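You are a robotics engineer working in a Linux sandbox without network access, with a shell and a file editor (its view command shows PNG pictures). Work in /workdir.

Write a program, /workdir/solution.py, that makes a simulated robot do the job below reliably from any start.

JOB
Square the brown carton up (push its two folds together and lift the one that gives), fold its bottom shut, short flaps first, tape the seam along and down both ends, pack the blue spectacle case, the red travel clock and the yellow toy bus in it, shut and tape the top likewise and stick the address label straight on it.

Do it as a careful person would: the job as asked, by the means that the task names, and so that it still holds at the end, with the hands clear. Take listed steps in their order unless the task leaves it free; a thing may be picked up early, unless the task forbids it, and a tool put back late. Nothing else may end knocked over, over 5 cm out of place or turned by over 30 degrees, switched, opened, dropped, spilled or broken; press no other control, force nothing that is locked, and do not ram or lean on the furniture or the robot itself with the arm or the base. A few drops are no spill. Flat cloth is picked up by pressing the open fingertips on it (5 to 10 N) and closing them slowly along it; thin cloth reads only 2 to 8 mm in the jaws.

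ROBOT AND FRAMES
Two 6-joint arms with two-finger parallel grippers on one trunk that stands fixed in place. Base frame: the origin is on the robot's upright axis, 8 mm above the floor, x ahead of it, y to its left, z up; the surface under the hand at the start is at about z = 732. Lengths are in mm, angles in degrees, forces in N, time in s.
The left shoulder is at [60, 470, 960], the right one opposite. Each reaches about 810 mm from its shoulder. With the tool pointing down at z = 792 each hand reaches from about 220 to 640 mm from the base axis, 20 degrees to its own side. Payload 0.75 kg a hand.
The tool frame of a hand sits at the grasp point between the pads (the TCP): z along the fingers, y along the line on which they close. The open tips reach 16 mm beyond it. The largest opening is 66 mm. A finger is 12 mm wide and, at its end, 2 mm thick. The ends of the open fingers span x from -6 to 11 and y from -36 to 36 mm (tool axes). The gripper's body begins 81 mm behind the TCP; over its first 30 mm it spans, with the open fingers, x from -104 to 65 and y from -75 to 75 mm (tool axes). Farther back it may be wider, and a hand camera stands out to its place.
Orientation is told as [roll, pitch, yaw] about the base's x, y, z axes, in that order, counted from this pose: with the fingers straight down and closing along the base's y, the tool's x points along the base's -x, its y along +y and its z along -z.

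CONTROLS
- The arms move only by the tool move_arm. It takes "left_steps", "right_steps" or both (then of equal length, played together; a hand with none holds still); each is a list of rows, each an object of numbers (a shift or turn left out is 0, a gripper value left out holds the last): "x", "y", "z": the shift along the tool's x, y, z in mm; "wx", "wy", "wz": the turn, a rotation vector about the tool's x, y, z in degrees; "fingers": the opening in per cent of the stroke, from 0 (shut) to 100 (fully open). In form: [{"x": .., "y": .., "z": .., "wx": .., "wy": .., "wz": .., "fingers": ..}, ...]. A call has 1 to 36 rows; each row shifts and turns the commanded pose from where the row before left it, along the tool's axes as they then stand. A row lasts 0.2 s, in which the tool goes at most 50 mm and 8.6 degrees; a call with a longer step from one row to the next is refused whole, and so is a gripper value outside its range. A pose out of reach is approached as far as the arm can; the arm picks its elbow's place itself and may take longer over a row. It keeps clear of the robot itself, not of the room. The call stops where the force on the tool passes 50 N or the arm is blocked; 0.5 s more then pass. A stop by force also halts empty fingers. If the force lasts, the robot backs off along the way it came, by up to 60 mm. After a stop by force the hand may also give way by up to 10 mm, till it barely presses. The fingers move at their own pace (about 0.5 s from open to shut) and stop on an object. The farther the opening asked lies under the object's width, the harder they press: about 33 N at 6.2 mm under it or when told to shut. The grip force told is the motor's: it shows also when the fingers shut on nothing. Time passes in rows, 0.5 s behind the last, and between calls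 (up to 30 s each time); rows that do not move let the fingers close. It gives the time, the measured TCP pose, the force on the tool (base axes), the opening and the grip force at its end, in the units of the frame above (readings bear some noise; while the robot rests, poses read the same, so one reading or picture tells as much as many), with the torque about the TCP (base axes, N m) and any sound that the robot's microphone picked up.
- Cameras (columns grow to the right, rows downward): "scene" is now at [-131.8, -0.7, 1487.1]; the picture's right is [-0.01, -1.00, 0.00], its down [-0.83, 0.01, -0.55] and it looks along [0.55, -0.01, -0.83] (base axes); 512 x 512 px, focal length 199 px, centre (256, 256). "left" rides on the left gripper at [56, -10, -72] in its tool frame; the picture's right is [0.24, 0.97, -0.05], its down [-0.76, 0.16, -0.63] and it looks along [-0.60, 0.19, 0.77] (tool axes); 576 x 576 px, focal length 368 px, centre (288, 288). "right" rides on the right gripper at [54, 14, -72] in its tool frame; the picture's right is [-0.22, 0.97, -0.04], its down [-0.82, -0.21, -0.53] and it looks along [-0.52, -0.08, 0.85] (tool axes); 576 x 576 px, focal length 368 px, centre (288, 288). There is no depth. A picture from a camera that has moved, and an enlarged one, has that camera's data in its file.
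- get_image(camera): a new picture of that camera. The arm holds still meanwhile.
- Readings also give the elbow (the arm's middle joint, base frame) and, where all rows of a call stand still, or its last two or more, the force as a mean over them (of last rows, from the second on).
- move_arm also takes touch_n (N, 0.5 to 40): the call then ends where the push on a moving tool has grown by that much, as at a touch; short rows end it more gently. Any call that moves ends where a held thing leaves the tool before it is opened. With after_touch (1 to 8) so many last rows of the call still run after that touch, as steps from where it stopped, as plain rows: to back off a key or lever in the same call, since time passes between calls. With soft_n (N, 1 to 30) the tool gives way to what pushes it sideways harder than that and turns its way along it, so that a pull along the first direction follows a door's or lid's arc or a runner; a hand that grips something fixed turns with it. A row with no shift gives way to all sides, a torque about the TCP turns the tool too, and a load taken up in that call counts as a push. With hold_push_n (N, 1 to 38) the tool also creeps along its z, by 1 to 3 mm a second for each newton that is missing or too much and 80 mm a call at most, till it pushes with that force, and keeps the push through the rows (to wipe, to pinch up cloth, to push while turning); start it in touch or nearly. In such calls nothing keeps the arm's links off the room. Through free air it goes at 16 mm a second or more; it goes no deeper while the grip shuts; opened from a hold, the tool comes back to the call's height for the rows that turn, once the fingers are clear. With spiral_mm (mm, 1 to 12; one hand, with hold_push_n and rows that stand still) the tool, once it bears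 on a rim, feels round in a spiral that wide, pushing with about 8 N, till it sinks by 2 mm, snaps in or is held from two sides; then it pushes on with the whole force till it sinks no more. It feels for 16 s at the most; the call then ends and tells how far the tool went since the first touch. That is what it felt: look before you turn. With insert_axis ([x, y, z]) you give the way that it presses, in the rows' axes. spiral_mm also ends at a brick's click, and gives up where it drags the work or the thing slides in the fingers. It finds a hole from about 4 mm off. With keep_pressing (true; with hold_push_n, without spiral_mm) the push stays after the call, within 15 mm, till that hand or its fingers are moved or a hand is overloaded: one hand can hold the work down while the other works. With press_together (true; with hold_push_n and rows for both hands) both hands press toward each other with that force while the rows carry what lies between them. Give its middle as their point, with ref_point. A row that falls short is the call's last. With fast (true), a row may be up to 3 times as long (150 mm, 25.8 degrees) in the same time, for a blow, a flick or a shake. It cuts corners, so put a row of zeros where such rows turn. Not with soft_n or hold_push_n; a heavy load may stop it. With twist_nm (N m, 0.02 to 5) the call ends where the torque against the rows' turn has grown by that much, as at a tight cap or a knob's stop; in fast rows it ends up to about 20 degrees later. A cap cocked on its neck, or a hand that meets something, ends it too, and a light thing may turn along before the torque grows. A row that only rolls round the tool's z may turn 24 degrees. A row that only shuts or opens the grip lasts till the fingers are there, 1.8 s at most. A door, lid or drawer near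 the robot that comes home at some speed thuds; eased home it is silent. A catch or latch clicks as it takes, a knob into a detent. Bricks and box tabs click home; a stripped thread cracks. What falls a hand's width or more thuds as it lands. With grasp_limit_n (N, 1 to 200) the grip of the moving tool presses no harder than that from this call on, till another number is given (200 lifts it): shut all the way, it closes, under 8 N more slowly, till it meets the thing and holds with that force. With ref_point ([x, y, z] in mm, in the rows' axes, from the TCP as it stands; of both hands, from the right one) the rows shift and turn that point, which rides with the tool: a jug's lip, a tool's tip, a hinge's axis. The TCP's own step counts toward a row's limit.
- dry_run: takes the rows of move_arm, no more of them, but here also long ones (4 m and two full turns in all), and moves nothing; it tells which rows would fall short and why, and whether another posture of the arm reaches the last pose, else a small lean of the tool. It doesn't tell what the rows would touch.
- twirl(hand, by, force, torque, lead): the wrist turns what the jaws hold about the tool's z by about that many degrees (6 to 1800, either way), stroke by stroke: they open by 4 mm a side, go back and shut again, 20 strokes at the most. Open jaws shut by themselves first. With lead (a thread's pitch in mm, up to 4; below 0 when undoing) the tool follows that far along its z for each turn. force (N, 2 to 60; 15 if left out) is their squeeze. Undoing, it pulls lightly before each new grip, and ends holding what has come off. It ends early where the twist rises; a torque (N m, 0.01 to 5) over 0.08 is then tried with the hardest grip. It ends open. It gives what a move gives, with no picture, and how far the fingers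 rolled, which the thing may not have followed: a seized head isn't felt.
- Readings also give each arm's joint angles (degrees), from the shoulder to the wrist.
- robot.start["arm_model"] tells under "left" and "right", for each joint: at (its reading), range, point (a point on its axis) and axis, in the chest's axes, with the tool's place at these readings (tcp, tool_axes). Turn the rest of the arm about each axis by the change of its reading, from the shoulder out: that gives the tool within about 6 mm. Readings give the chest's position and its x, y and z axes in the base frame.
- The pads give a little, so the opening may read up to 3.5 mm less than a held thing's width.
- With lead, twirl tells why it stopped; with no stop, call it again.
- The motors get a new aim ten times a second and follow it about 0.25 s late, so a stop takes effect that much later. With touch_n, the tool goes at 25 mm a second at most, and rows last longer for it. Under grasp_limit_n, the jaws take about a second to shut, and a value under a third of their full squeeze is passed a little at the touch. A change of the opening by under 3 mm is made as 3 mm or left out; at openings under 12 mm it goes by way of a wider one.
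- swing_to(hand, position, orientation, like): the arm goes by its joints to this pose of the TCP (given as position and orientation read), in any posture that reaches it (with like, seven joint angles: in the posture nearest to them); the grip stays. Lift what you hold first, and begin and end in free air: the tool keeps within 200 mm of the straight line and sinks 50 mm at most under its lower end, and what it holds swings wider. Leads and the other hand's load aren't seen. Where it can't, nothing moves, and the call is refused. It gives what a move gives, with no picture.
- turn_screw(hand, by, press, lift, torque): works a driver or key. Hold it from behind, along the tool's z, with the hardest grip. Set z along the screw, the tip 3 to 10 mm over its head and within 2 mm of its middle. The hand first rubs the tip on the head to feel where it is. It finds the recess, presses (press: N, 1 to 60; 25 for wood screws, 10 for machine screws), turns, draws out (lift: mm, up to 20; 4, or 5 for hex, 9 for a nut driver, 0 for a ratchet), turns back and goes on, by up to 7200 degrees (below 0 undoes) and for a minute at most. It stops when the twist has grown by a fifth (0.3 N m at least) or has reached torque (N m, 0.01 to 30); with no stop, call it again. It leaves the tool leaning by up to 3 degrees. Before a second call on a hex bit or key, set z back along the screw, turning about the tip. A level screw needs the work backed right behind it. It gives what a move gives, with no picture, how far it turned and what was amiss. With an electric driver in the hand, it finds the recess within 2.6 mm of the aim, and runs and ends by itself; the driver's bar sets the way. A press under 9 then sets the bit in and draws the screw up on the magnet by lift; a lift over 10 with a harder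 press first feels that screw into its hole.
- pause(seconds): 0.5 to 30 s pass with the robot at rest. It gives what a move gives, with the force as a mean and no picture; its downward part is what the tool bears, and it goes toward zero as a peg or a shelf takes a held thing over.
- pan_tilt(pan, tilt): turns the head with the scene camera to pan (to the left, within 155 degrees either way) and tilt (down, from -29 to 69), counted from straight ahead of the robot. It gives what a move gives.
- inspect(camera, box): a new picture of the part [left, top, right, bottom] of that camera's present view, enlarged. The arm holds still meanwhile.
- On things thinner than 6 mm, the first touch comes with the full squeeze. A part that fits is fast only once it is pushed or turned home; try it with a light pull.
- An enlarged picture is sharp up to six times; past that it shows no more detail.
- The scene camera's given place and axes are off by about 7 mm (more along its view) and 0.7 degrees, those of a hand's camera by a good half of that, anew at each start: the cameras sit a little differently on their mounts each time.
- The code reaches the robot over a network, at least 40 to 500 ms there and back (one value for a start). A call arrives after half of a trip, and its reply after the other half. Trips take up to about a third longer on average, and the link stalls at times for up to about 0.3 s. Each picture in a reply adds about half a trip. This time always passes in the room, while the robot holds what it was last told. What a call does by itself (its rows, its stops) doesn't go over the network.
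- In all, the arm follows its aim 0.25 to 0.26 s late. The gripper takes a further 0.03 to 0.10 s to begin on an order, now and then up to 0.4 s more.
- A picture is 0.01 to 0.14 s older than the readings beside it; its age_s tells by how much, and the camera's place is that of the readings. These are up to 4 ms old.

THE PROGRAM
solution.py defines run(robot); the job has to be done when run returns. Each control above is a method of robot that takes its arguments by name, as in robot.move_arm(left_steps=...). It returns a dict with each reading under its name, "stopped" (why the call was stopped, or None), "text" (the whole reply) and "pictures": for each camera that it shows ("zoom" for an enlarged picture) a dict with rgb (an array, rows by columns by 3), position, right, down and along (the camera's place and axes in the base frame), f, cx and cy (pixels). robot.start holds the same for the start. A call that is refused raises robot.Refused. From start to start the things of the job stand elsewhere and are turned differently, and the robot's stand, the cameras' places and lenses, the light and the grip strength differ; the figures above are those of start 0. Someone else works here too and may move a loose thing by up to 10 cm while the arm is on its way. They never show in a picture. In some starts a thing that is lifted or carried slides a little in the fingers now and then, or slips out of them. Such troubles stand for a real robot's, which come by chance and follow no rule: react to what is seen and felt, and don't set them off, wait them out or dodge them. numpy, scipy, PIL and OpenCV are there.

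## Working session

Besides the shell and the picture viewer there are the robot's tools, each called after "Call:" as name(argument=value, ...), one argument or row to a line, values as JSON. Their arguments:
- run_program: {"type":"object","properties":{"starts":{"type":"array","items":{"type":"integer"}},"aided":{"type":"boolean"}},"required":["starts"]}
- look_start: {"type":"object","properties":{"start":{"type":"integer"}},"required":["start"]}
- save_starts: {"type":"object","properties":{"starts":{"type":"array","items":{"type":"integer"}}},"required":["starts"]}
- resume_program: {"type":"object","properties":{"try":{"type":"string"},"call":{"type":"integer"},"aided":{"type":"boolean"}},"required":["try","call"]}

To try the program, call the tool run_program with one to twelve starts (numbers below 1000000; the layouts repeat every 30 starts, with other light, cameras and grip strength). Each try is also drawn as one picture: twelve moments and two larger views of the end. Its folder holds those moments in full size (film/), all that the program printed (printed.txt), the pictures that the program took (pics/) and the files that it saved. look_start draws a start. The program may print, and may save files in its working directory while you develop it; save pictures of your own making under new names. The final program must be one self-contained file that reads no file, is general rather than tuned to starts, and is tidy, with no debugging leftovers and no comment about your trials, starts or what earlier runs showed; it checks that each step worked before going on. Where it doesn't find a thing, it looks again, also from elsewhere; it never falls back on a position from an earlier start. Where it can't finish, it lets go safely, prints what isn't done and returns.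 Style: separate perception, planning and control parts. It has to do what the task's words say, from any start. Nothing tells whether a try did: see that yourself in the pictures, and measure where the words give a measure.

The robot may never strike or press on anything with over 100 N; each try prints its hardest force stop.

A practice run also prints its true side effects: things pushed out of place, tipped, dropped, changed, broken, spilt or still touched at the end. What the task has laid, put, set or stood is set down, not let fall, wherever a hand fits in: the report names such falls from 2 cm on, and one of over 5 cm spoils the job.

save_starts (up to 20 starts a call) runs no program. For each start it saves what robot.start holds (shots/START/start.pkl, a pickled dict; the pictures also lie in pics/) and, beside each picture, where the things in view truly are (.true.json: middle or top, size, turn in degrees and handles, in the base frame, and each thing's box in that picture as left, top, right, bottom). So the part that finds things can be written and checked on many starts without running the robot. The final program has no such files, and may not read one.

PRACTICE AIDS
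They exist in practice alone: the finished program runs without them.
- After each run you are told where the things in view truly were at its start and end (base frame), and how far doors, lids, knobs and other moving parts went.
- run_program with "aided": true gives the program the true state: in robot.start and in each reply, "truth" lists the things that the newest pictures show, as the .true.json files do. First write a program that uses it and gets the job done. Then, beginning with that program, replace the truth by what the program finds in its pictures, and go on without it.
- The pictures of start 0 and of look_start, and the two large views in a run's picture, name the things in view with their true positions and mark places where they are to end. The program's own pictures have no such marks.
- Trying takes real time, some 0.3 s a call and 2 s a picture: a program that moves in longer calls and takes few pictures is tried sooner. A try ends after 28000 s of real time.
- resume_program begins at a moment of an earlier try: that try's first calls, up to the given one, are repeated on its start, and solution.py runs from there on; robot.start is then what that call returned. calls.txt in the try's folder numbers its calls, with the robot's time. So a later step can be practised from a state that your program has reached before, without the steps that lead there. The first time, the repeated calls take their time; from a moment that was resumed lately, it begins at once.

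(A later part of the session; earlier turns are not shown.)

```bash
cd /workdir/dev && python3 - <<'E'
from m1 import *
c=C(380,-110,-45,0)
K=Kinematics('right'); g=gun_grasp(38)
for t in UP_RIGHT_END+FIRST_HALF+SECOND_HALF+DOWN_LEFT_END:
    p=t.goal(c,g).pose; q=K.inverse(p); print(t,f0(p.p),f0(q),round(K.margin(q)))
for yaw in (-35,-50):
  c=C(400,-110,yaw,0)
  for side in SIDES:
    f=Flap(c,SHORT_FLAPS[side],1)
    for ax in over_short_flap(c,side)[:3]:
        print(yaw,side,[f0(Kinematics(side).inverse(tip_pose(f.hinge.at(p),ax))) for p in ((0,-57,100),(0,20,-27))])
E
```

```text
Track(x=108.5, z=-55.0, normal=90, pitch=6) [502, -229, 1038] [19, 3, 105, 48, 33, 125] 25
Track(x=108.5, z=3.5, normal=90, pitch=6) [502, -229, 1096] [19, 1, 97, 38, 41, 138] 33
Track(x=108.5, z=3.5, normal=45, pitch=4) [495, -222, 1107] [22, -1, 97, 33, 40, 141] 32
Track(x=108.5, z=3.5, normal=0, pitch=2) [484, -211, 1112] [25, -2, 97, 28, 38, 146] 29
Track(x=15, z=3.5, normal=0, pitch=0) [413, -140, 1114] [42, -6, 102, 4, 33, 175] 0
Track(x=-108.5, z=3.5, normal=0, pitch=-42) [232, 41, 1085] [90, 21, 78, -64, 71, -139] 36
Track(x=-108.5, z=3.5, normal=-45, pitch=-47) [215, 57, 1072] [92, 26, 74, -67, 74, -140] 35
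Track(x=-108.5, z=3.5, normal=-90, pitch=-52) [204, 69, 1052] [94, 30, 71, -70, 77, -141] 34
Track(x=-108.5, z=-55.0, normal=-90, pitch=-55) [199, 74, 986] [95, 36, 75, -73, 76, -133] 34
-35 left [[70, 26, 62, -8, 81, 125], [65, 44, 54, -7, 69, 122]]
-35 left [[71, 27, 61, -8, 81, -54], [66, 45, 53, -8, 70, -57]]
-35 left [[71, 22, 70, -12, 72, 128], [66, 40, 64, -12, 60, 126]]
-35 right [[25, 55, 12, 14, 120, -24], [32, 41, 61, 13, 84, -25]]
-35 right [[25, 54, 12, 14, 121, 156], [32, 39, 63, 13, 83, 155]]
-35 right [[23, 55, 12, 20, 122, -23], [30, 43, 57, 18, 88, -27]]
-50 left [[64, 21, 70, -3, 75, 104], [62, 41, 60, -3, 65, 103]]
-50 left [[64, 21, 70, -4, 76, -75], [62, 42, 59, -3, 65, -77]]
-50 left [[64, 16, 78, -5, 66, 106], [62, 37, 69, -5, 54, 104]]
-50 right [[22, 35, 46, 14, 103, -15], [31, 33, 74, 14, 75, -13]]
-50 right [[22, 34, 49, 14, 101, 164], [31, 32, 76, 14, 74, 167]]
-50 right [[20, 37, 44, 19, 105, -16], [28, 35, 73, 20, 77, -17]]
```

```bash
cd /workdir/dev && python3 - <<'E'
from sub import *
sub('j_','''def gun_grasp(lean):
    """The tool in the gun's frame. The heavy head sinks till the handle lies against the hand, at about 40."""
    return Pose(GUN_GRIP, tool_axes(0, lean))''','''def gun_grasp(lean):
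    """The tool in the gun's frame. The lean grows when the gun is lifted, since its heavy head sinks."""
    return Pose(GUN_GRIP, tool_axes(0, lean, 180))''')
sub('j_','def goal(spot, push, width=WIDEST):','def goal(spot, push, width):')
sub('j_','''            yield ([goal(*step) for step in flap.stroke((25, 50, 70, 90))]''','''            yield ([goal(*step, width) for step, width in zip(flap.stroke((25, 50, 70, 90)), (0, 0, 0, 26, 50, WIDEST))]''')
sub('j_','for height in (100, 44)]','for height in (70 if self.sense > 0 else 100, 44)]')
sub('j_','for lean, roll in around((14, 20, 26), (-90, 90))]','for lean, roll in around((14, 20, 8, 26), (-90, 90))]')
E
cat > m2.py <<'E'
from m1 import *
for u in (0,90):
    print('under',u)
    show('short',lambda *a:plan_short_flaps(C(*a,u,-30.*(u>0)),B).slack)
    for d in (30,45,60): show(f'tape{d}',lambda *a:taping_slack(C(*a,u),B,gun_grasp(d)))
E
python3 m2.py
```

```text
under 0
short
480 ......... | ......... | ......3.. | ....491..
440 ......... | ......2.. | ....279.. | .299999..
400 ......... | ....899.. | ...99999. | 89999999.
360 ....495.. | ..389999. | .99999993 | 999999998
320 ...9999.. | .2999999. | 999999999 | 999999999
280 .399999.. | 19999999. | 999999999 | 999999999
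tape30
480 ......... | 999999... | ...999999 | ......579
440 ......... | 999999... | ...999999 | ......369
400 99....... | 999999... | ...699999 | ......159
360 99....... | 9999999.. | ...479999 | .......48
320 777...... | 99999999. | ...148999 | .......38
280 2222..... | .22222222 | ....13333 | ......238
tape45
480 ......... | ...599999 | .....9999 | ........9
440 .....3999 | .29999999 | .....9999 | ........9
400 ..4999999 | .19999999 | .....9999 | ........9
360 599999999 | ..9999999 | .....9999 | ........9
320 777777777 | ..9999999 | .....9999 | ........9
280 222222222 | ..2222222 | .....3333 | ........9
tape60
480 ......... | ......... | .......99 | .........
440 ......... | .....8999 | ......399 | .........
400 ......499 | ...699999 | ......599 | .........
360 ...299999 | ...399999 | ......499 | .........
320 .17777777 | ....99999 | .......99 | .........
280 .22222222 | ....22222 | .......33 | .........
under 90
short
480 ......... | ......... | .....57.. | ...9999..
440 ......... | ......65. | ...49999. | 19999999.
400 ......2.. | ...29999. | ..9999999 | 999999999
360 ....799.. | .17999994 | 999999999 | 999999999
320 ..36663.. | 29999995. | 999999999 | 999999999
280 ......... | ......... | 777777772 | 999999999
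tape30
480 ......... | 999...... | ...433... | ......231
440 ......... | 988...... | ...3212.. | .......22
400 ......... | 655...... | ...32.... | .......1.
360 ......... | ......... | ...122... | ........3
320 ......... | ......... | ......... | .......13
280 ......... | ......... | ......... | .........
tape45
480 .......59 | .69999999 | .....9999 | ........9
440 ...999999 | .69999999 | ....39999 | .......29
400 244444444 | .69999999 | ....39999 | .......49
360 ......... | ......... | ....19999 | .......59
320 ......... | ......... | ......... | .......59
280 ......... | ......... | ......... | .........
tape60
480 ......... | .....6999 | ......799 | .........
440 .......89 | ...999999 | ......899 | .........
400 ...144444 | ...999999 | ......999 | .........
360 ......... | ......... | ......899 | .........
320 ......... | ......... | ......... | .........
280 ......... | ......... | ......... | .........
```

```bash
cd /workdir/dev && python3 - <<'E'
from sub import *
between('i_','def plan_lift_by_flap(','def plan_bending_place(','''def sites(scene):
    """Places for the standing carton where both hands have room, the best first."""
    return [upright(400 + x, y - 125, scene.table, yaw - 40)
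            for x, y, yaw in around(either_way(80, 20), either_way(80, 20), either_way(18, 6))]


def plan_lift_by_flap(carton, site, boxes):
    """Poses in which the right hand nears the lying carton's upper flap, pinches it, lifts it and stands it up."""
    def way(turn, tilt, roll):
        def pinch(shape, tilt=0):
            hinge = shape.hinge(BACK)
            return tip_pose(hinge.at((0, -2 - tilt / 4, 26)), hinge.R @ rot_x(tilt) @ tool_axes(0, 0, roll) @ rot_y(turn))

        grasp = pinch(carton, tilt)
        return [grasp.shifted(carton.tube.R @ (0, 0, 60)), grasp, pinch(carton, 10).shifted(130 * UP),
                pinch(carton._replace(base=site, lying=False))]

    return Room('right', boxes, 50).choose(way(*values) for values in around(either_way(30, 15), (25, 35), (0, 180)))


''')
sub('i_','plan_lift_by_flap(shapes[1], boxes)','plan_lift_by_flap(shapes[1], site, boxes)')
sub('i_','    rooms = {side: Room(side, boxes) for side in SIDES}\n','    rooms, site = {side: Room(side, boxes) for side in SIDES}, sites(scene)[0]\n')
sub('i_','''def sites(scene):
    """Places for the standing carton where both hands have room, the best first."""
    return [upright(400 + x, y - 125, scene.table, yaw - 40)''','''@functools.lru_cache(maxsize=None)
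def sites(table):
    """Places for the standing carton within reach of both hands, the best first."""
    return [upright(400 + x, y - 125, table, yaw - 40)''')
sub('i_','sites(scene)[0]','sites(scene.table)[0]')
sub('j_','def squeezing(','''def plan_gun_grasp(scene, gun, leans):
    """A grasp on the handle, as the tool's pose in the gun's frame. Where the wrist needs it, it is a little askew."""
    room = Room('right', scene.boxes(but=[GUN]) + [scene.carton.box, scene.top()], 54)
    options = (Pose(GUN_GRIP, rot_z(turn) @ rot_x(cant) @ gun_grasp(lean).R)
               for lean, turn, cant in around(leans, either_way(12, 4), either_way(8, 8)))
    return best_of(options, lambda grasp: 1.5 * room.slack([(gun.pose @ grasp).shifted(up * UP) for up in (0, 120)]))


def closing_slacks(scene, carton, boxes):
    """What has to hold for the carton to be shut and taped where it stands."""
    yield scene.edge_distance(carton._replace(flaps=np.zeros(4)).box.corners()).min() / 20 - 0.2
    yield Blocks(boxes).gaps(carton.outline()).min() / 25
    for lean in (52, 38):
        yield taping_slack(carton, boxes, gun_grasp(lean))
    for plan in (plan_seam_hold, plan_side_hold, plan_short_flaps, plan_long_flaps):
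        yield plan(carton, boxes).slack


def squeezing(''')
sub('j_','def taping_slack(carton, boxes, grasp=gun_grasp(38)):','def taping_slack(carton, boxes, grasp):')
sub('g_','''    def look_at_carton(''','''    def look_at_gun(self, guess):
        """The pose of the gun in the hand, where it can turn about the jaws and slide between them."""
        def build(v):
            turned = guess @ Pose(GUN_GRIP + v[:3], from_rotvec(v[3:])) @ upright(*-GUN_GRIP, 0)
            return Thing(GUN, turned, np.ones(3), 0)

        def judge(v, level):
            return finder.score(build(v), level) - ((v / (60, 30, 60, 25, 400, 25)) ** 2).sum()

        middle = guess.at((200, 0, 30))
        finder = Finder(self.view(middle, 230), middle)
        start = max((vec(0, 0, 0, 0, turn, 0) for turn in steps(48, 2)), key=lambda v: judge(v, 0))
        values, score = climb(judge, start, (4, 3, 4, 3, 3, 2))
        log('gun', f1(values), round(score, 2), finder.edges.quality(build(values).lines(finder.picture)))
        return build(values).pose if score > 0.5 else None

    def look_at_carton(''')
sub('e_','ROLLER_RADIUS = 13.0\n','ROLLER_RADIUS = 13.0\nGUN_GRIP = vec(105, 0, 29)\n')
sub('j_','GUN_WEIGHT, GUN_GRIP = 4.7, vec(105, 0, 29)','GUN_WEIGHT, CARTON_WEIGHT, ITEM_WEIGHT = 4.7, 1.0, 0.8')
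between('n_','    def holds(self','    def show_fingers(','''    def take(self, side, what, load):
        self.arms[side].load = load
        self.scene.taken.add(what)

    def release(self, side, what, width):
        self.arms[side].load = NO_LOAD
        self.scene.taken.discard(what)
        self.rig.move(rest=1, **{side: Goal()})
        self.rig.grip(side, width)

    def holds(self, side, width):
        """Whether the shut jaws stand about so far apart."""
        return abs(self.arms[side].width - width) < 0.2 * width + 2 and self.arms[side].width < WIDEST - 2

    def pick_up(self, thing, grasp):
        """Take an item in the left hand; False if it has been moved meanwhile or is not caught."""
        pose = thing.pose @ grasp
        self.travel('left', pose.shifted(60 * UP), WIDEST)
        seen = self.find(thing.kind)
        if not self.unmoved(seen.pose, thing.pose):
            return False
        pose = seen.pose @ grasp
        self.rig.move(step=8, left=[pose.shifted(40 * UP), pose])
        if self.arms['left'].shortfall[2] > -6:
            self.rig.grip('left', 0)
        self.take('left', thing.kind, Load.held_by(pose, [seen.box], ITEM_WEIGHT))
        self.shift({'left': 50 * UP}, step=12)
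        return self.still_holds(seen)

    def still_holds(self, thing):
        if not self.holds('left', thing.size[1] - 2):
            self.release('left', thing.kind, WIDEST)
        return thing.kind in self.scene.taken

    def put_aside(self, kind):
        """Bring an item to a free place on the left, within easy reach."""
        for _ in range(6):
            thing = self.find(kind)
            plan = plan_aside(self.scene, thing)
            if not plan:
                shift = 70 * unit((self.arms['left'].shoulder - thing.middle) * (1, 1, 0))
                top = thing.pose.shifted(thing.size * UP)
                nearer = plan_drag('left', top, top.shifted(shift), self.scene.boxes(but=[kind]))
                if not nearer:
                    break
                self.drag({'left': nearer.option})
                self.scene.things[kind] = thing._replace(pose=thing.pose.shifted(shift))
            elif self.pick_up(thing, plan.option[0]):
                grasp, place = plan.option
                self.travel('left', (place @ grasp).shifted(30 * UP))
                if self.still_holds(thing):
                    self.shift({'left': -31 * UP}, step=6)
                    self.release('left', kind, WIDEST)
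                    self.shift({'left': 60 * UP}, step=12)
                    self.scene.things[kind] = thing._replace(pose=place)
                    self.find(kind)
                    return
        raise Trouble(f'the {kind.name} cannot be picked up')

    def clear_site(self, options, slacks):
        """Choose among some places for the carton, and put aside the items that are in the way there."""
        for _ in range(5):
            place, in_the_way = choose_place(self.scene, options, slacks)
            log('site', f0([*place.base.p[:2], place.base.yaw]), *[k.name.split()[1] for k in in_the_way])
            if not in_the_way:
                return place
            self.put_aside(in_the_way[0])
        raise Trouble('there is no room to work on the table')

''')
E
cat > ../src/q_job.py <<'E'
class Folding(Squaring):
    """Standing the tube up, and bending its flaps."""

    def look_over(self, guess, **latitude):
        """Find the carton with both hands out of the way."""
        self.scene.carton = guess
        self.park(*SIDES)
        return self.find_carton(guess, **latitude)

    def stand_up(self):
        """Lift the tube by a bottom flap and stand it on its head."""
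        scene = self.scene
        for _ in range(5):
            planned = scene.carton
            site = self.clear_site([planned._replace(base=base, lying=False) for base in sites(scene.table)],
                                   functools.partial(closing_slacks, scene))
            plan = plan_lift_by_flap(planned, site.base, scene.boxes())
            if not plan:
                raise Trouble('the opened carton is out of reach')
            near, grasp, lifted, down = plan.option
            self.park('left')
            self.travel('right', near, 50)
            if not self.unmoved(self.find_carton(planned).tube, planned.tube):
                continue
            self.rig.move(step=10, right=grasp)
            self.rig.grip('right', 0)
            self.take('right', Carton, Load.held_by(down, [site.box], CARTON_WEIGHT))
            self.rig.move(step=15, right=lifted)
            if self.holds('right', BOARD - 0.5):
                self.travel('right', down.shifted(40 * UP))
                self.rig.move(step=6, right=down.shifted(-UP))
                planned = site
            self.release('right', Carton, 40)
            self.shift({'right': 70 * UP}, step=15)
            if not self.look_over(planned, bend=15).lying:
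                return
        raise Trouble('the carton cannot be stood up')

    def bend_flaps(self, planner, rests):
        """Carry out a stroke of both hands; `rests` tells at what angles it should leave which flaps."""
        for _ in range(5):
            carton = self.scene.carton
            plan = planner(carton, self.scene.boxes())
            if not plan:
                raise Trouble('the flaps are out of reach')
            self.travel_both({side: way[0].pose for side, way in plan.option.items()}, 0)
            if self.unmoved(self.find_carton(carton, shear=0).base, carton.base):
                self.rig.move(step=9, **plan.option)
                flaps = vec(*[rests.get(k, angle) for k, angle in enumerate(carton.flaps)])
                return self.look_over(carton._replace(flaps=flaps), bend=45)
        raise Trouble('the carton does not stay in its place')

    def fold_short_flaps(self):
        self.bend_flaps(plan_short_flaps, {LEFT: 90, RIGHT: 90})

    def fold_long_flaps(self):
        self.bend_flaps(plan_long_flaps, {FRONT: 50, BACK: 50})


E
echo "Job = Folding" > ../src/y_main.py
sed -i 's/Kinematics.lead=lambda s,q,m,p:/Kinematics.lead=lambda s,*a:/' sim.py
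export OMP_NUM_THREADS=1; SAY="site" python3 sim.py square_up,stand_up,fold_short_flaps,fold_long_flaps all
```

```text
0 5s sim36 [374, -99, -93] site [420, -125, -40] TROUBLE the opened carton is out of reach @stand_up 
1 9s sim142 [360, -185, -46] site [360, -185, -46]  
2 4s sim46 [405, -90, -80] site [440, -105, -46] TROUBLE the opened carton is out of reach @stand_up 
3 11s sim68 [386, -117, -101] site [400, -165, -40] TROUBLE the opened carton is out of reach @stand_up 
4 17s sim129 [508, 44, -138]  TROUBLE the flat carton does not come to where it can be opened @square_up>make_room 
5 30s sim70 [340, -60, -80] site [400, -125, -40] TROUBLE the opened carton is out of reach @stand_up 
6 1s sim35 [405, 28, -77]  TROUBLE there is no room to work on the table @stand_up>clear_site>choose_place 
7 4s sim34 [437, -31, -83] site [440, -105, -46] TROUBLE the opened carton is out of reach @stand_up 
8 2s sim36 [414, -105, -79]  TROUBLE there is no room to work on the table @stand_up>clear_site>choose_place 
9 23s sim200 [380, -165, -46] site [380, -165, -46]  
10 42s sim58 [420, -119, -73] site [400, -125, -40] TROUBLE the opened carton is out of reach @stand_up 
11 15s sim197 [380, -165, -46] site [380, -165, -46]  
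12 2s sim160 [400, -125, -40] site [400, -125, -40]  HIT left bracket square_up>make_room>slide_flat_carton>drag; HIT right bracket square_up>make_room>slide_flat_carton>drag
13 22s sim71 [399, -112, -87] site [420, -125, -46] TROUBLE the opened carton is out of reach @stand_up 
14 1s sim36 [373, -50, -77] site [420, -105, -46] TROUBLE the opened carton is out of reach @stand_up 
15 16s sim115 [345, -90, -90] site [380, -85, -28] TROUBLE the opened carton is out of reach @stand_up 
16 9s sim50 [394, -102, -83] site [440, -105, -46] TROUBLE the opened carton is out of reach @stand_up 
17 3s sim152 [400, -125, -40] site [400, -125, -40]  REACH right stand_up>shift; REACH right stand_up>look_over>park>travel
18 1s sim0 [406, -126, -96]  TROUBLE there is no room to work on the table @square_up>make_room>plan_flat_place>choose_place 
19 7s sim87 [376, -59, -80] site [420, -125, -40] TROUBLE the opened carton is out of reach @stand_up 
20 1s sim59 [431, -74, -72]  TROUBLE there is no room to work on the table @stand_up>clear_site>choose_place 
21 0s sim0 [377, -111, -102]  TROUBLE there is no room to work on the table @square_up>make_room>plan_flat_place>choose_place 
22 3s sim168 [400, -125, -40] site [400, -125, -40]  HIT left bracket square_up>make_room>slide_flat_carton>drag; HIT right bracket square_up>make_room>slide_flat_carton>drag; HIT left bracket square_up>make_room>slide_flat_carton>drag>shift; HIT right bracket square_up>make_room>slide_flat_carton>drag>shift
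23 5s sim167 [400, -125, -40] site [400, -125, -40]  REACH right stand_up>shift
24 10s sim93 [422, -78, -72]  TROUBLE there is no room to work on the table @stand_up>clear_site>choose_place 
25 38s sim64 [340, -60, -80] site [400, -125, -40] TROUBLE the opened carton is out of reach @stand_up 
26 0s sim0 [249, -23, -81]  TROUBLE there is no room to work on the table @square_up>make_room>plan_flat_place>choose_place 
27 4s sim70 [380, -90, -78] site [420, -125, -40] TROUBLE the opened carton is out of reach @stand_up 
28 6s sim52 [406, -93, -80] site [440, -105, -46] TROUBLE the opened carton is out of reach @stand_up 
29 2s sim147 [400, -125, -40] site [400, -125, -40]  REACH right stand_up>shift; REACH right stand_up>look_over>park>travel
```

```bash
cd /workdir/dev && cat > upd.py <<'E'
"""update db.pkl from real get_ready checkpoints"""
from cp import *
DB=pickle.load(open('db.pkl','rb'))
for f in sorted(glob.glob('/workdir/runs/*/cp_get_ready.pkl')):
    run=f.split('/')[-2]; st=int(run.split('start')[1])%30
    if DB[st].get('real') or int(run[:3])<50: continue
    sc=load_job(run,'get_ready').scene; d=DB[st]; d['real']=run; d['z']=sc.table
    for n in [n for n in d if n.isupper()]:
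        t=sc.things[getattr(lib,n)]; d[n]=[*t.pose.p[:2],t.pose.yaw,t.stretch[0],t.stretch[2]]
    d['carton']=[*sc.carton.base.p[:2],sc.carton.base.yaw]
pickle.dump(DB,open('db.pkl','wb')); print('real',[s for s in DB if DB[s].get('real')])
E
python3 upd.py; python3 - <<'E'
from lib import *
DB=pickle.load(open('db.pkl','rb'))
for s in range(30):
    d=DB[s]; T=upright(*d['TABLE'][:2],0,d['TABLE'][2]); L=T.inverse()@upright(*d['LEAFLET'][:2],0,d['LEAFLET'][2])
    t=[v for k,v in layout(s).items() if 'leaflet' in k]
    print(s,f0(d['TABLE'][:3]),f0(d['LEAFLET'][:3]),'rel',f0([*L.p[:2],L.yaw]),(t[0]['centre'][:2],t[0]['yaw']) if t else '',d.get('real',''))
K=Kinematics('right')
for x,y,yaw in ((374,-99,-93),(405,-90,-80),(340,-60,-80),(437,-31,-83)):
    c=Carton.flat(upright(x,y,738,yaw))._replace(corner=82); site=c._replace(lying=False,base=upright(400,-125,738,-40))
    for roll in (0,180):
        def pinch(shape,tilt=0):
            h=shape.hinge(BACK); return tip_pose(h.at((0,-2,26)),h.R@rot_x(tilt)@tool_axes(0,0,roll))
        print(f1(pinch(c,25).R[:,2]),[f0(K.inverse(p)) for p in (pinch(c,25).shifted(c.tube.R@(0,0,60)),pinch(c,25),pinch(c,10).shifted(130*UP),pinch(site))])
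E
```

```text
real [16, 23]
0 [604, -202, -1] [824, -10, -34] rel [216, 196, -33]  
1 [504, -53, 8] [638, -337, -2] rel [93, -300, -10]  
2 [660, -189, 10] [843, -23, -40] rel [209, 130, -50]  
3 [558, -357, -11] [628, -426, -12] rel [83, -53, -1] ([726.0, -440.0], -102.0) 
4 [561, -103, 4] [779, -66, -35] rel [220, 21, -40]  
5 [586, -261, 0] [621, -314, -2] rel [35, -52, -2] ([719.0, -317.0], -85.0) 
6 [659, -179, 2] [820, 2, -16] rel [166, 177, -17]  
7 [643, -89, 13] [827, -98, 12] rel [177, -50, -1]  
8 [624, -273, -12] [751, -302, -35] rel [130, -1, -22]  
9 [533, -340, -13] [607, -489, -18] rel [106, -128, -5] ([696.0, -523.0], -108.0) 
10 [584, 7, 0] [741, -370, 2] rel [159, -376, 3]  
11 [532, -401, -12] [691, -449, -10] rel [166, -15, 2]  
12 [592, -159, -2] [862, -101, -42] rel [268, 68, -40]  
13 [607, -245, -2] [669, -326, 4] rel [65, -79, 6]  
14 [624, -156, 6] [786, -141, -4] rel [162, -3, -10]  
15 [508, -410, -12] [597, -472, -11] rel [100, -41, 1] ([680.0, -509.0], -102.0) 
16 [627, -196, -3] [752, -239, -3] rel [127, -38, 0]  050_start16
17 [578, -2, 0] [843, -84, -43] rel [264, -82, -43]  
18 [581, -87, 0] [614, -335, -16] rel [34, -248, -16] ([700.0, -357.0], -105.0) 
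19 [605, -143, 5] [751, -28, 36] rel [156, 102, 31]  
20 [685, -174, 1] [828, -126, 2] rel [144, 47, 1]  
21 [587, -45, 0] [508, -489, -14] rel [-77, -444, -14] ([585.0, -498.0], -103.0) 
22 [533, -97, 6] [684, -146, 3] rel [144, -65, -4]  
23 [585, -244, -3] [646, -434, 5] rel [70, -186, 8] ([709.0, -425.0], -85.0) 050_start23
24 [633, -265, -8] [790, -250, -5] rel [153, 37, 3]  
25 [586, -224, 0] [608, -334, -14] rel [22, -110, -14] ([685.0, -345.0], -104.0) 
26 [490, -164, 1] [780, -163, 11] rel [290, -6, 10] ([699.0, -172.0], -83.0) 
27 [625, -391, 3] [598, -315, -19] rel [-23, 78, -22]  
28 [653, -167, 10] [786, -197, 10] rel [125, -53, 0]  
29 [597, -120, 5] [778, -120, 6] rel [181, -15, 1]  
[0.9, -0.0, -0.4] [[95, 13, 139, -71, 72, 61], [82, 13, 139, -82, 66, 59], [86, -1, 136, -84, 82, 44], [45, 46, 39, 0, 95, -95]]
[0.9, -0.0, -0.4] [[95, 13, 140, -71, 72, -119], [82, 12, 140, -82, 66, -120], [86, -2, 137, -84, 82, -135], [45, 46, 39, 0, 95, 85]]
[0.9, 0.2, -0.4] [[79, 7, 151, -99, 59, 66], [65, 10, 146, -111, 53, 65], [69, -8, 144, -106, 61, 47], [45, 46, 39, 0, 95, -95]]
[0.9, 0.2, -0.4] [[78, 6, 153, -100, 59, -114], [64, 9, 147, -113, 53, -115], [68, -9, 145, -107, 61, -132], [45, 46, 39, 0, 95, 85]]
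[0.9, 0.2, -0.4] [[96, 10, 146, -82, 66, 63], [82, 11, 143, -94, 60, 61], [86, -5, 141, -93, 73, 45], [45, 46, 39, 0, 95, -95]]
[0.9, 0.2, -0.4] [[96, 9, 147, -83, 66, -117], [82, 10, 145, -95, 60, -118], [86, -6, 142, -93, 73, -135], [45, 46, 39, 0, 95, 85]]
[0.9, 0.1, -0.4] [[77, 15, 135, -94, 59, 57], [67, 18, 130, -101, 53, 55], [70, 4, 129, -102, 63, 43], [45, 46, 39, 0, 95, -95]]
[0.9, 0.1, -0.4] [[77, 14, 136, -94, 59, -122], [66, 17, 131, -102, 53, -125], [69, 4, 130, -102, 63, -136], [45, 46, 39, 0, 95, 85]]
```

```bash
cd /workdir/dev && python3 - <<'E'
from sub import *
sub('h_','max(initial=0) > 120','max(initial=0) > 170')
sub('q_',"self.shift({'right': 70 * UP}, step=15)","self.shift({'right': 48 * UP}, step=15)")
sub('i_','''        grasp = pinch(carton, tilt)
        return [grasp.shifted(carton.tube.R @ (0, 0, 60)), grasp, pinch(carton, 10).shifted(130 * UP),
                pinch(carton._replace(base=site, lying=False))]''','''        grasp, down = pinch(carton, tilt), pinch(carton._replace(base=site, lying=False))
        return [grasp.shifted(carton.tube.R @ (0, 0, 60)), grasp, pinch(carton, 10).shifted(130 * UP),
                down.shifted(50 * UP), down]''')
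sub('q_','near, grasp, lifted, down =','near, grasp, lifted, above, down =')
sub('q_',"down.shifted(40 * UP)","above")
from lib import *
DB=pickle.load(open('db.pkl','rb'))
for s in (0,2,4,6,8,12,17,19):
    d=DB[s]; L=upright(*d['TABLE'][:2],0,d['TABLE'][2])@upright(140,-70 if s!=17 else -250,0,0); d['LEAFLET']=[*L.p[:2],L.yaw,1,1]
for s in (3,5,9,15,18,21,25,26):
    t=[v for k,v in layout(s).items() if 'leaflet' in k][0]; L=upright(*t['centre'][:2],0,t['yaw']+90)@upright(-64,0,0,0); DB[s]['LEAFLET']=[*L.p[:2],L.yaw,1,1]
pickle.dump(DB,open('db.pkl','wb'))
E
export OMP_NUM_THREADS=1; SAY="site" python3 sim.py square_up,stand_up,fold_short_flaps,fold_long_flaps 23,0,29,2; cd ..; python3 build.py get_ready,square_up,stand_up,fold_short_flaps,fold_long_flaps
```

```text
23 246s sim173 [400, -125, -40] site [400, -125, -40]  
0 7s sim36 [374, -99, -93] site [420, -125, -40] TROUBLE the opened carton is out of reach @stand_up 
29 52s sim146 [400, -125, -40] site [400, -125, -40]  
2 54s sim46 [400, -60, -80] site [440, -105, -46] TROUBLE the opened carton is out of reach @stand_up 
```

```bash
cd /workdir/dev && python3 - <<'E'
from sub import *
between('h_','def best_of(','def least(','''def best_of(options, slack):
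    """The first option with ample slack. The more fair ones have been seen, the less will do."""
    best, fair = Choice(None, 0.0), 0
    for option in options:
        choice = Choice(option, slack(option))
        best = max(best, choice, key=lambda each: each.slack)
        if best.slack * (1 + fair / 4) >= 1:
            break
        fair += bool(choice)
    return best


''')
sub('i_','''        grasp, down = pinch(carton, tilt), pinch(carton._replace(base=site, lying=False))
        return [grasp.shifted(carton.tube.R @ (0, 0, 60)), grasp, pinch(carton, 10).shifted(130 * UP),
                down.shifted(50 * UP), down]''','''        grasp, down = pinch(carton, tilt), pinch(carton._replace(base=site, lying=False))
        return [grasp.shifted(carton.tube.R @ (0, 0, 60)), grasp, pinch(carton, 10).shifted(130 * UP),
                down.shifted(30 * UP), down]''')
sub('q_',"self.shift({'right': 48 * UP}, step=15)","self.withdraw('right', 60)")
sub('n_','''    def park(self''','''    def withdraw(self, side, height):
        """Raise the fingertips straight up, with the hand leaning as far as its reach asks."""
        arm = self.arms[side]
        tip, outward = arm.aim.at(TIP) + height * UP, rot_z(heading(arm.tip - arm.shoulder))
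        poses = [tip_pose(tip, outward @ rot_y(-lean) @ outward.T @ arm.aim.R) for lean in range(0, 25, 4)]
        choice = best_of(poses, lambda pose: arm.margin(arm.inverse(pose, arm.q)) / 6)
        self.rig.move(step=15, **{side: choice.option or poses[0]})

    def park(self''')
E
export OMP_NUM_THREADS=1; SAY="site" python3 sim.py square_up,stand_up,fold_short_flaps,fold_long_flaps 23,29; cd ..; python3 build.py get_ready,square_up,stand_up,fold_short_flaps,fold_long_flaps
```

```text
23 3s sim173 [400, -125, -40] site [400, -125, -40]  
29 3s sim146 [400, -125, -40] site [400, -125, -40]  
```

Call:
run_program(
  starts=[29],
  aided=true,
)

```text
start 29: the program ran to its end; ended at 241 s after 102 calls; force stops 0; side effects: wj carton right is still touched; wj carton left bottom is still touched; wj carton right bottom is still touched; wj carton back bottom is still touched; picture: runs/051_start29/film.png
truly, at the start (base frame, mm): brown carton middle [493.0, -97.0, 750.0], turned -91.0 degrees; blue spectacle case middle [300.0, 330.0, 767.0], turned -109.0 degrees; brown carton inside top [448.0, -97.0, 821.0], turned -91.0 degrees; red travel clock middle [663.0, 160.0, 760.0], turned -93.0 degrees; yellow toy bus middle [334.0, 182.0, 767.0], turned -160.0 degrees; address label middle [498.0, 134.0, 823.0], turned -90.0 degrees; brown carton front bottom flap middle [407.0, -96.0, 750.0], turned to 0.0 degrees (shut 90.0, open 0.0); brown carton left bottom flap middle [411.0, -61.0, 756.0], turned to 0.0 degrees (shut 90.0, open 0.0); brown carton back bottom flap middle [405.0, -236.0, 758.0], turned to 0.0 degrees (shut 90.0, open 0.0); label feeder middle [523.0, 134.0, 785.0], turned -90.0 degrees; brown carton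 left wall middle [493.0, -62.0, 756.0], turned to 2.0 degrees (shut 90.0, open 0.0); brown carton back wall middle [491.0, -237.0, 758.0], turned to 178.0 degrees (shut 90.0, open 0.0); brown carton left top flap middle [576.0, -63.0, 756.0], turned to 0.0 degrees (shut 90.0, open 0.0); brown carton front top flap middle [579.0, -98.0, 750.0], turned to 0.0 degrees (shut 90.0, open 0.0); brown carton back top flap middle [578.0, -238.0, 758.0], turned to 0.0 degrees (shut 90.0, open 0.0); red tape gun middle [515.0, -452.0, 777.0], turned 31.0 degrees
truly, at the end (base frame, mm): brown carton middle [233.0, 42.0, 951.0], turned -66.0 degrees; blue spectacle case middle [300.0, 330.0, 767.0], turned -109.0 degrees; red travel clock middle [663.0, 160.0, 760.0], turned -93.0 degrees; yellow toy bus middle [334.0, 182.0, 767.0], turned -160.0 degrees; address label middle [498.0, 134.0, 823.0], turned -90.0 degrees; brown carton right bottom flap middle [335.0, -15.0, 942.0], turned to 166.8 degrees (shut 90.0, open 0.0); brown carton right wall middle [338.0, -20.0, 929.0], turned to 94.7 degrees (shut 90.0, open 0.0); brown carton left bottom flap middle [264.0, 151.0, 988.0], turned to 147.0 degrees (shut 90.0, open 0.0); brown carton left wall middle [254.0, 171.0, 975.0], turned to 94.7 degrees (shut 90.0, open 0.0); brown carton right top flap middle [330.0, -4.0, 848.0], turned to -0.0 degrees (shut 90.0, open 0.0); brown carton back bottom flap middle [369.0, 93.0, 1037.0], turned to -4.7 degrees (shut 90.0, open 0.0); brown carton back wall middle [359.0, 109.0, 953.0], turned to 85.3 degrees (shut 90.0, open 0.0); brown carton left top flap middle [247.0, 187.0, 895.0], turned to -0.0 degrees (shut 90.0, open 0.0); brown carton front bottom flap middle [240.0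, 24.0, 1035.0], turned to 0.1 degrees (shut 90.0, open 0.0); brown carton back top flap middle [351.0, 126.0, 869.0], turned to 1.0 degrees (shut 90.0, open 0.0); brown carton front top flap middle [225.0, 59.0, 867.0], turned to 0.0 degrees (shut 90.0, open 0.0)
truly, parts that move: brown carton front bottom flap turns from 90 (shut) to 0 (open) degrees: 0 at the start, 0 to 0.1 on the way, 0.1 at the end; brown carton left bottom flap turns from 90 (shut) to 0 (open) degrees: 0 at the start, 0 to 161.4 on the way, 147 at the end; brown carton back bottom flap turns from 90 (shut) to 0 (open) degrees: 0 at the start, -15.9 to 1 on the way, -4.7 at the end; brown carton left wall turns from 90 (shut) to 0 (open) degrees: 2 at the start, 2 to 135 on the way, 94.7 at the end; brown carton back wall turns from 90 (shut) to 0 (open) degrees: 178 at the start, 45 to 178 on the way, 85.3 at the end; brown carton left top flap turns from 90 (shut) to 0 (open) degrees: 0 at the start, 0 to 0 on the way, -0 at the end; brown carton front top flap turns from 90 (shut) to 0 (open) degrees: 0 at the start, 0 to 1.2 on the way, 0 at the end; brown carton back top flap turns from 90 (shut) to 0 (open) degrees: 0 at the start, 0 to 1 on the way, 1 at the end
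FAILED fold_short_flaps #102 Trouble('the left hand does not get to its place')
```

```bash
cd /workdir && bash dev/l.sh '051*' get_ready | tail -48; tail -12 runs/051*/calls.txt | cut -c1-250; cd dev; python3 - <<'E'
from lib import *
fs=sorted(glob.glob('/workdir/runs/051_start29/p0*.png'))[-4:]; print(fs)
montage([np.array(Image.open(f)) for f in fs],4)
E
```

```text
  carton q=0.33 len=3261 [385,-103,749] yaw -89.5 corner 2 [0,0,0,0]
room [0,0,0]
#67 t=137 view bw=178 lw=2 [382,-102,750] -89 0
  carton q=0.32 len=3693 [385,-103,749] yaw -89.5 corner 2 [0,0,0,0]
#68 open_folds L [384,16,750] sf[0,-2,-1] F[-3,6,7] w66 R [387,-361,754] sf[0,0,0] F[-1,1,1] w66
#69 open_folds L [387,12,750] sf[-2,-8,-1] F[-4,8,5] w66 R [387,-351,753] sf[1,0,0] F[-2,-1,0] w66
#70 press_folds L [388,8,751] sf[-4,-3,-2] F[1,2,1] w66 R [387,-351,754] sf[1,-2,0] F[-1,-5,1] w66
#71 press_folds L [387,8,751] sf[-3,-2,-1] F[1,12,3] w66 R [390,-346,810] sf[-3,6,-2] F[0,-11,0] w66
#72 press_folds L [387,8,751] sf[-3,-2,-2] F[0,13,5] w66 R [391,-345,810] sf[-4,5,-2] F[1,-15,2] w66
#73 press_folds L [387,9,751] sf[-3,-3,-2] F[0,17,5] w66 R [391,-345,810] sf[-4,5,-2] F[1,-19,2] w66
#74 press_folds L [387,7,752] sf[-2,-1,-3] F[0,19,3] w66 R [390,-337,812] sf[-3,-2,-4] F[-1,-19,6] w66
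#75 press_folds L [386,6,752] sf[-2,0,-3] F[1,4,-2] w66 R [387,-279,873] sf[0,-4,-3] F[0,-5,2] w66
#76 press_folds L [385,-25,752] sf[-1,1,-2] F[-1,3,4] w66 R [382,-234,889] sf[4,-6,0] F[-3,-2,4] w66
#77 press_folds L [385,-25,751] sf[0,1,-1] F[-1,1,6] w66 R [382,-235,888] sf[4,-5,0] F[2,0,14] w66
#78 overbend L [386,85,890] sf[-3,0,0] F[2,-2,-1] w66
#79 press_folds R [382,-145,850] sf[4,1,-2] F[-1,-5,15] w66
#80 overbend R [386,-255,957] sf[1,0,1] F[0,0,-2] w66
#81 t=171 view bw=98 lw=82 rw=82 [381,-130,750] -88 0
  carton q=0.32 len=3910 [382,-131,749] yaw -88.5 corner 81.5 [0,0,0,0]
== square_up done #81 t=171
site [400,-125,-40]
#85 t=187 view bw=98 lw=82 rw=82 [381,-130,750] -88 0
  carton q=0.30 len=3020 [382,-131,749] yaw -88.5 corner 81.5 [0,0,0,0]
#86 stand_up R [305,-154,897] sf[1,1,0] F[-1,-2,1] w50
#87 stand_up R [307,-153,899] sf[-1,-1,-2] F[1,-1,1] w3
#88 stand_up R [306,-153,1023] sf[0,0,0] F[1,0,-2] w2
#90 stand_up R [455,-75,965] sf[-1,-2,-22] F[2,3,9] w2
#91 release R [455,-75,965] sf[-1,-2,-22] F[2,3,11] w2
#92 release R [454,-75,960] sf[0,-2,-18] F[0,0,1] w40
#93 withdraw R [454,-77,1005] sf[-1,0,-2] F[1,0,-1] w40
#95 t=214 view  [330,-152,869] -38 90
  carton q=0.29 len=3883 [335,-152,867] yaw -38.8 corner 72.3 [0,0,-2,1]
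== stand_up done #95 t=214
#98 t=225 view bbf=-2 bw=108 lw=72 rw=72 [330,-152,869] -38 90
  carton q=0.29 len=3193 [335,-152,867] yaw -38.8 corner 72.3 [0,0,-2,1]
#99 !! move_arm stopped in row 29 (left hand): the held thing left the tool; the commanded pose is now the measured one []
#99 bend_flaps L [320,-45,877] sf[0,0,0] F[0,1,0] w24 R [471,-167,880] sf[0,0,0] F[0,0,0] w24
#100 !! move_arm stopped in row 9 (left hand): the arm was blocked (hand on something outside); the commanded pose is now the measured one []
#101 !! move_arm stopped in row 9 (left hand): the arm was blocked (hand on something outside); the commanded pose is now the measured one []
#102 !! move_arm stopped in row 7 (left hand): the arm was blocked; the commanded pose is now the measured one []
  File "solution.py",line 2084,in run
  File "solution.py",line 2002,in fold_short_flaps
  File "solution.py",line 1998,in bend_flaps
  File "solution.py",line 1955,in look_over
  File "solution.py",line 1694,in park
  File "solution.py",line 1672,in travel
<run_path>.Trouble: the left hand does not get to its place

91 204.6 s move_arm
92 206.3 s move_arm
93 208.0 s move_arm
94 213.9 s move_arm
95 214.3 s inspect
96 220.2 s move_arm
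97 225.1 s move_arm
98 225.5 s inspect
99 233.3 s move_arm
100 235.9 s move_arm
101 238.4 s move_arm
102 240.7 s move_arm
['/workdir/runs/051_start29/p081_look_at_carton.png', '/workdir/runs/051_start29/p085_look_at_carton.png', '/workdir/runs/051_start29/p095_look_at_carton.png', '/workdir/runs/051_start29/p098_look_at_carton.png']
```

View /workdir/tmp/m.png

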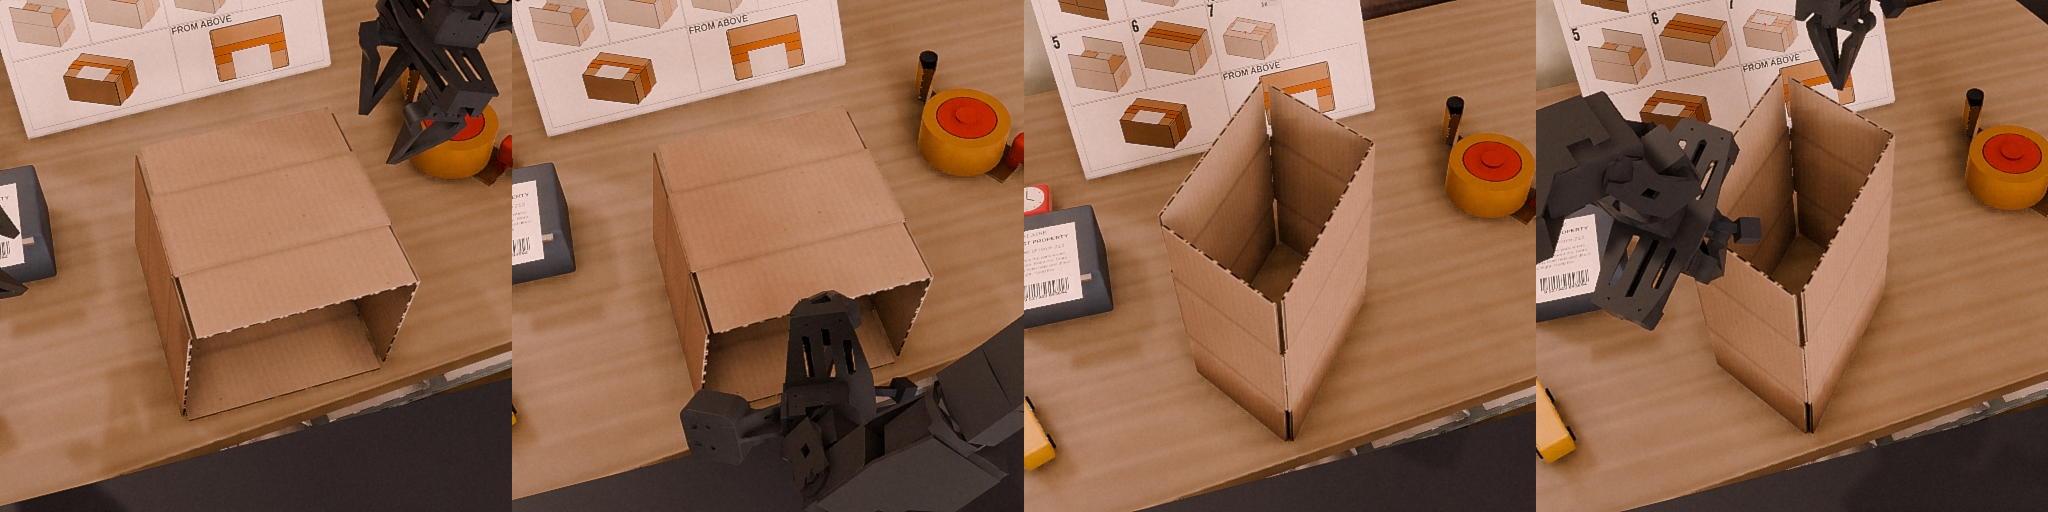

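```bash
cd /workdir/dev && python3 - <<'E'
from sub import *
sub('m_',"map(float, (*shift, *turn))))","np.round((*shift, *turn), 4).tolist()))")
between('m_','    def grip(self','    def swing(','''    def grip(self, **widths):
        """Set the jaws of one hand or both, with the arms at rest."""
        return self.move(rest=2, **{side: Goal(None, width, self.arms[side].push) for side, width in widths.items()})

''')
sub('m_',', rest=0, grip_limit=None, **goals',', rest=0, **goals')
sub('m_',"        options = {} if grip_limit is None else {'grasp_limit_n': grip_limit}\n","")
sub('m_',"(**part, **options)","(**part)")
sub('n_',"self.rig.grip(side, width)","self.rig.grip(**{side: width})")
sub('n_',"self.rig.grip('left', 0)","self.rig.grip(left=0)")
sub('q_',"self.rig.grip('right', 0)","self.rig.grip(right=0)")
between('j_','def plan_short_flaps(','def plan_spreading(','''def plan_short_flaps(carton, boxes):
    """Each hand folds its short flap in with one finger, and ends astride of flap and wall."""
    def ways(side):
        flap = Flap(carton, SHORT_FLAPS[side], 1)
        for axes in over_short_flap(carton, side):
            closing = axes[:, 1] * np.sign(axes[:, 1] @ flap.hinge.R[:, 1])
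            span = WIDEST * closing @ flap.hinge.R[:, 1] - BOARD
            spots = flap.stroke((25, 50, 70, 90)) + [
                (flap.hinge.at((0, span - gap, height)), -down * UP) for gap, height, down in
                ((14, -PINCH_DEPTH, 5), (24, -PINCH_DEPTH, 5), (14, 0, 0), (14, 80, 0))]
            yield [Goal(tip_pose(spot - closing * width / 2 - 6 * axes[:, 0], axes), width, push)
                   for (spot, push), width in zip(spots, [0, 0, 0, 26, 50] + [WIDEST] * 5)]

    return choose_ways(ways, boxes)


def plan_long_flaps(carton, boxes):
    """The hands push the long flaps down from opposite sides, so that the carton stays where it is."""
    def ways(side):
        flap = Flap(carton, LONG_FLAPS[side], 1)
        back = [(flap.spot(55, 6), NO_PUSH), (flap.spot(65, 70), NO_PUSH)]
        for axes in over_long_flap(carton, side, (12, 22)):
            yield [Goal(tip_pose(spot, axes), 0, push) for spot, push in flap.stroke((20, 45, 70, 92)) + back]

    return choose_ways(ways, boxes, 0)


''')
sub('j_','(-20, -45, -64, -64)','(-20, -45, -64)')
between('q_','    def bend_flaps(',None,'''    def bend_flaps(self, planner, rests, pinches=None):
        """Carry out a stroke of both hands, whose last two goals lead away again.

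        `rests` tells at what angles it should leave which flaps."""
        for _ in range(5):
            carton = self.scene.carton
            ways = planner(carton, self.scene.boxes()).option
            if not ways:
                raise Trouble('the flaps are out of reach')
            self.travel_both({side: way[0].pose for side, way in ways.items()}, 0)
            if self.unmoved(self.find_carton(carton, shear=0).base, carton.base):
                if self.rig.move(step=9, rest=2, **{side: way[:-2] for side, way in ways.items()}) and pinches:
                    self.rig.grip(**pinches)
                    self.scene.view(carton.middle, 270)
                    self.rig.grip(left=WIDEST, right=WIDEST)
                self.rig.move(step=12, **{side: way[-2:] for side, way in ways.items()})
                flaps = vec(*[rests.get(k, angle) for k, angle in enumerate(carton.flaps)])
                return self.look_over(carton._replace(flaps=flaps, corner=88.0), bend=45)
        raise Trouble('the carton does not stay in its place')

    def fold_short_flaps(self):
        self.bend_flaps(plan_short_flaps, {LEFT: 90, RIGHT: 90}, {'left': 24, 'right': 24})

    def fold_long_flaps(self):
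        self.bend_flaps(plan_long_flaps, {FRONT: 50, BACK: 50})


''')
sub('n_','''    def withdraw(self''','''    def set_down(self, side, pose, slide):
        """Lower a load till the table takes it over; it may have slid in the jaws by up to so many mm."""
        arm = self.arms[side]
        for height in np.arange(slide, -5, -5):
            if not self.rig.move(step=6, **{side: pose.shifted(height * UP)}) or arm.shortfall[2] < -3:
                break

    def withdraw(self''')
sub('q_',"self.rig.move(step=6, right=down.shifted(-UP))","self.set_down('right', down, 21)")
sub('i_',"down.shifted(30 * UP)","down.shifted(36 * UP)")
E
cd ..; python3 build.py fold_short_flaps,fold_long_flaps '051*' stand_up
```

```text
/workdir/runs/051_start29 ['#95']
```

Call:
resume_program(
  try="051_start29",
  call=95,
  aided=true,
)

```text
start 29: the program ran to its end; ended at 283 s after 19 calls; force stops 0; side effects: none; picture: runs/052_start29/film.png
truly, at the start (base frame, mm): brown carton middle [493.0, -97.0, 750.0], turned -91.0 degrees; blue spectacle case middle [300.0, 330.0, 767.0], turned -109.0 degrees; brown carton inside top [448.0, -97.0, 821.0], turned -91.0 degrees; red travel clock middle [663.0, 160.0, 760.0], turned -93.0 degrees; yellow toy bus middle [334.0, 182.0, 767.0], turned -160.0 degrees; address label middle [498.0, 134.0, 823.0], turned -90.0 degrees; brown carton front bottom flap middle [407.0, -96.0, 750.0], turned to 0.0 degrees (shut 90.0, open 0.0); brown carton left bottom flap middle [411.0, -61.0, 756.0], turned to 0.0 degrees (shut 90.0, open 0.0); brown carton back bottom flap middle [405.0, -236.0, 758.0], turned to 0.0 degrees (shut 90.0, open 0.0); label feeder middle [523.0, 134.0, 785.0], turned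 -90.0 degrees; brown carton left wall middle [493.0, -62.0, 756.0], turned to 2.0 degrees (shut 90.0, open 0.0); brown carton back wall middle [491.0, -237.0, 758.0], turned to 178.0 degrees (shut 90.0, open 0.0); brown carton left top flap middle [576.0, -63.0, 756.0], turned to 0.0 degrees (shut 90.0, open 0.0); brown carton front top flap middle [579.0, -98.0, 750.0], turned to 0.0 degrees (shut 90.0, open 0.0); brown carton back top flap middle [578.0, -238.0, 758.0], turned to 0.0 degrees (shut 90.0, open 0.0); red tape gun middle [515.0, -452.0, 777.0], turned 31.0 degrees
truly, at the end (base frame, mm): brown carton middle [348.0, -168.0, 869.0], turned -36.0 degrees; blue spectacle case middle [300.0, 330.0, 767.0], turned -109.0 degrees; red travel clock middle [663.0, 160.0, 760.0], turned -93.0 degrees; yellow toy bus middle [334.0, 182.0, 767.0], turned -160.0 degrees; address label middle [498.0, 134.0, 823.0], turned -90.0 degrees; brown carton front bottom flap middle [364.0, -147.0, 945.0], turned to 46.7 degrees (shut 90.0, open 0.0)
truly, parts that move: brown carton front bottom flap turns from 90 (shut) to 0 (open) degrees: 0 at the start, 0 to 90.3 on the way, 46.7 at the end; brown carton left bottom flap turns from 90 (shut) to 0 (open) degrees: 0 at the start, 0 to 151.9 on the way, 88 at the end; brown carton back bottom flap turns from 90 (shut) to 0 (open) degrees: 0 at the start, -15.9 to 90.3 on the way, 46.7 at the end; brown carton left wall turns from 90 (shut) to 0 (open) degrees: 2 at the start, 2 to 135 on the way, 88.2 at the end; brown carton back wall turns from 90 (shut) to 0 (open) degrees: 178 at the start, 45 to 178 on the way, 91.8 at the end; brown carton left top flap turns from 90 (shut) to 0 (open) degrees: 0 at the start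, 0 to 0 on the way, -0 at the end; brown carton front top flap turns from 90 (shut) to 0 (open) degrees: 0 at the start, 0 to 3.4 on the way, 1 at the end; brown carton back top flap turns from 90 (shut) to 0 (open) degrees: 0 at the start, -0.2 to 1.3 on the way, -0.2 at the end
```

```bash
cd /workdir && bash dev/l.sh '052*'
```

```text
## 052_start29
#98 t=224 view bbf=-2 bw=108 lw=72 rw=72 [330,-152,869] -38 90
  carton q=0.29 len=3167 [335,-152,867] yaw -38.8 corner 72.3 [0,0,-2,1]
#99 bend_flaps L [321,-44,876] sf[-1,0,3] F[3,-6,1] w66 R [469,-164,877] sf[7,-6,2] F[-4,0,1] w66
#100 bend_flaps L [321,-43,875] sf[-1,-2,4] F[2,-4,0] w24 R [472,-166,876] sf[5,-5,3] F[-2,1,0] w24
#101 t=233 view bend_flaps<fold_short_flaps bbf=-2 bw=91 lbf=152 lw=89 rbf=151 rw=89 [342,-166,870] -38 90
#102 bend_flaps L [321,-44,876] sf[-1,-1,3] F[0,2,0] w66 R [473,-169,876] sf[3,-1,3] F[-3,0,1] w66
#103 bend_flaps L [329,-51,986] sf[-1,0,0] F[-2,4,-1] w66 R [468,-162,987] sf[1,-2,0] F[-4,-2,0] w66
#106 t=249 view  [342,-167,869] -38 90
  carton q=0.26 len=3761 [345,-167,867] yaw -38.5 corner 87.1 [1,86,-3,88]
== fold_short_flaps done #106 t=249
#109 t=262 view bbf=-2 bw=93 lbf=86 lw=87 rbf=86 rw=87 [342,-167,869] -38 90
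  carton q=0.27 len=3553 [345,-167,867] yaw -38.5 corner 87.1 [1,86,-3,88]
#110 bend_flaps L [423,-86,923] sf[-16,-10,-2] F[2,2,11] w0 R [380,-134,923] sf[-1,4,-2] F[-1,-4,11] w0
#111 bend_flaps L [429,-68,1008] sf[0,0,-1] F[0,0,-1] w0 R [357,-157,1006] sf[0,-2,0] F[0,0,-1] w0
#114 t=282 view fbf=47 [348,-168,869] -36 90
  carton q=0.29 len=3297 [351,-168,867] yaw -36.3 corner 87 [45,89,47,91]
== fold_long_flaps done #114 t=282
```

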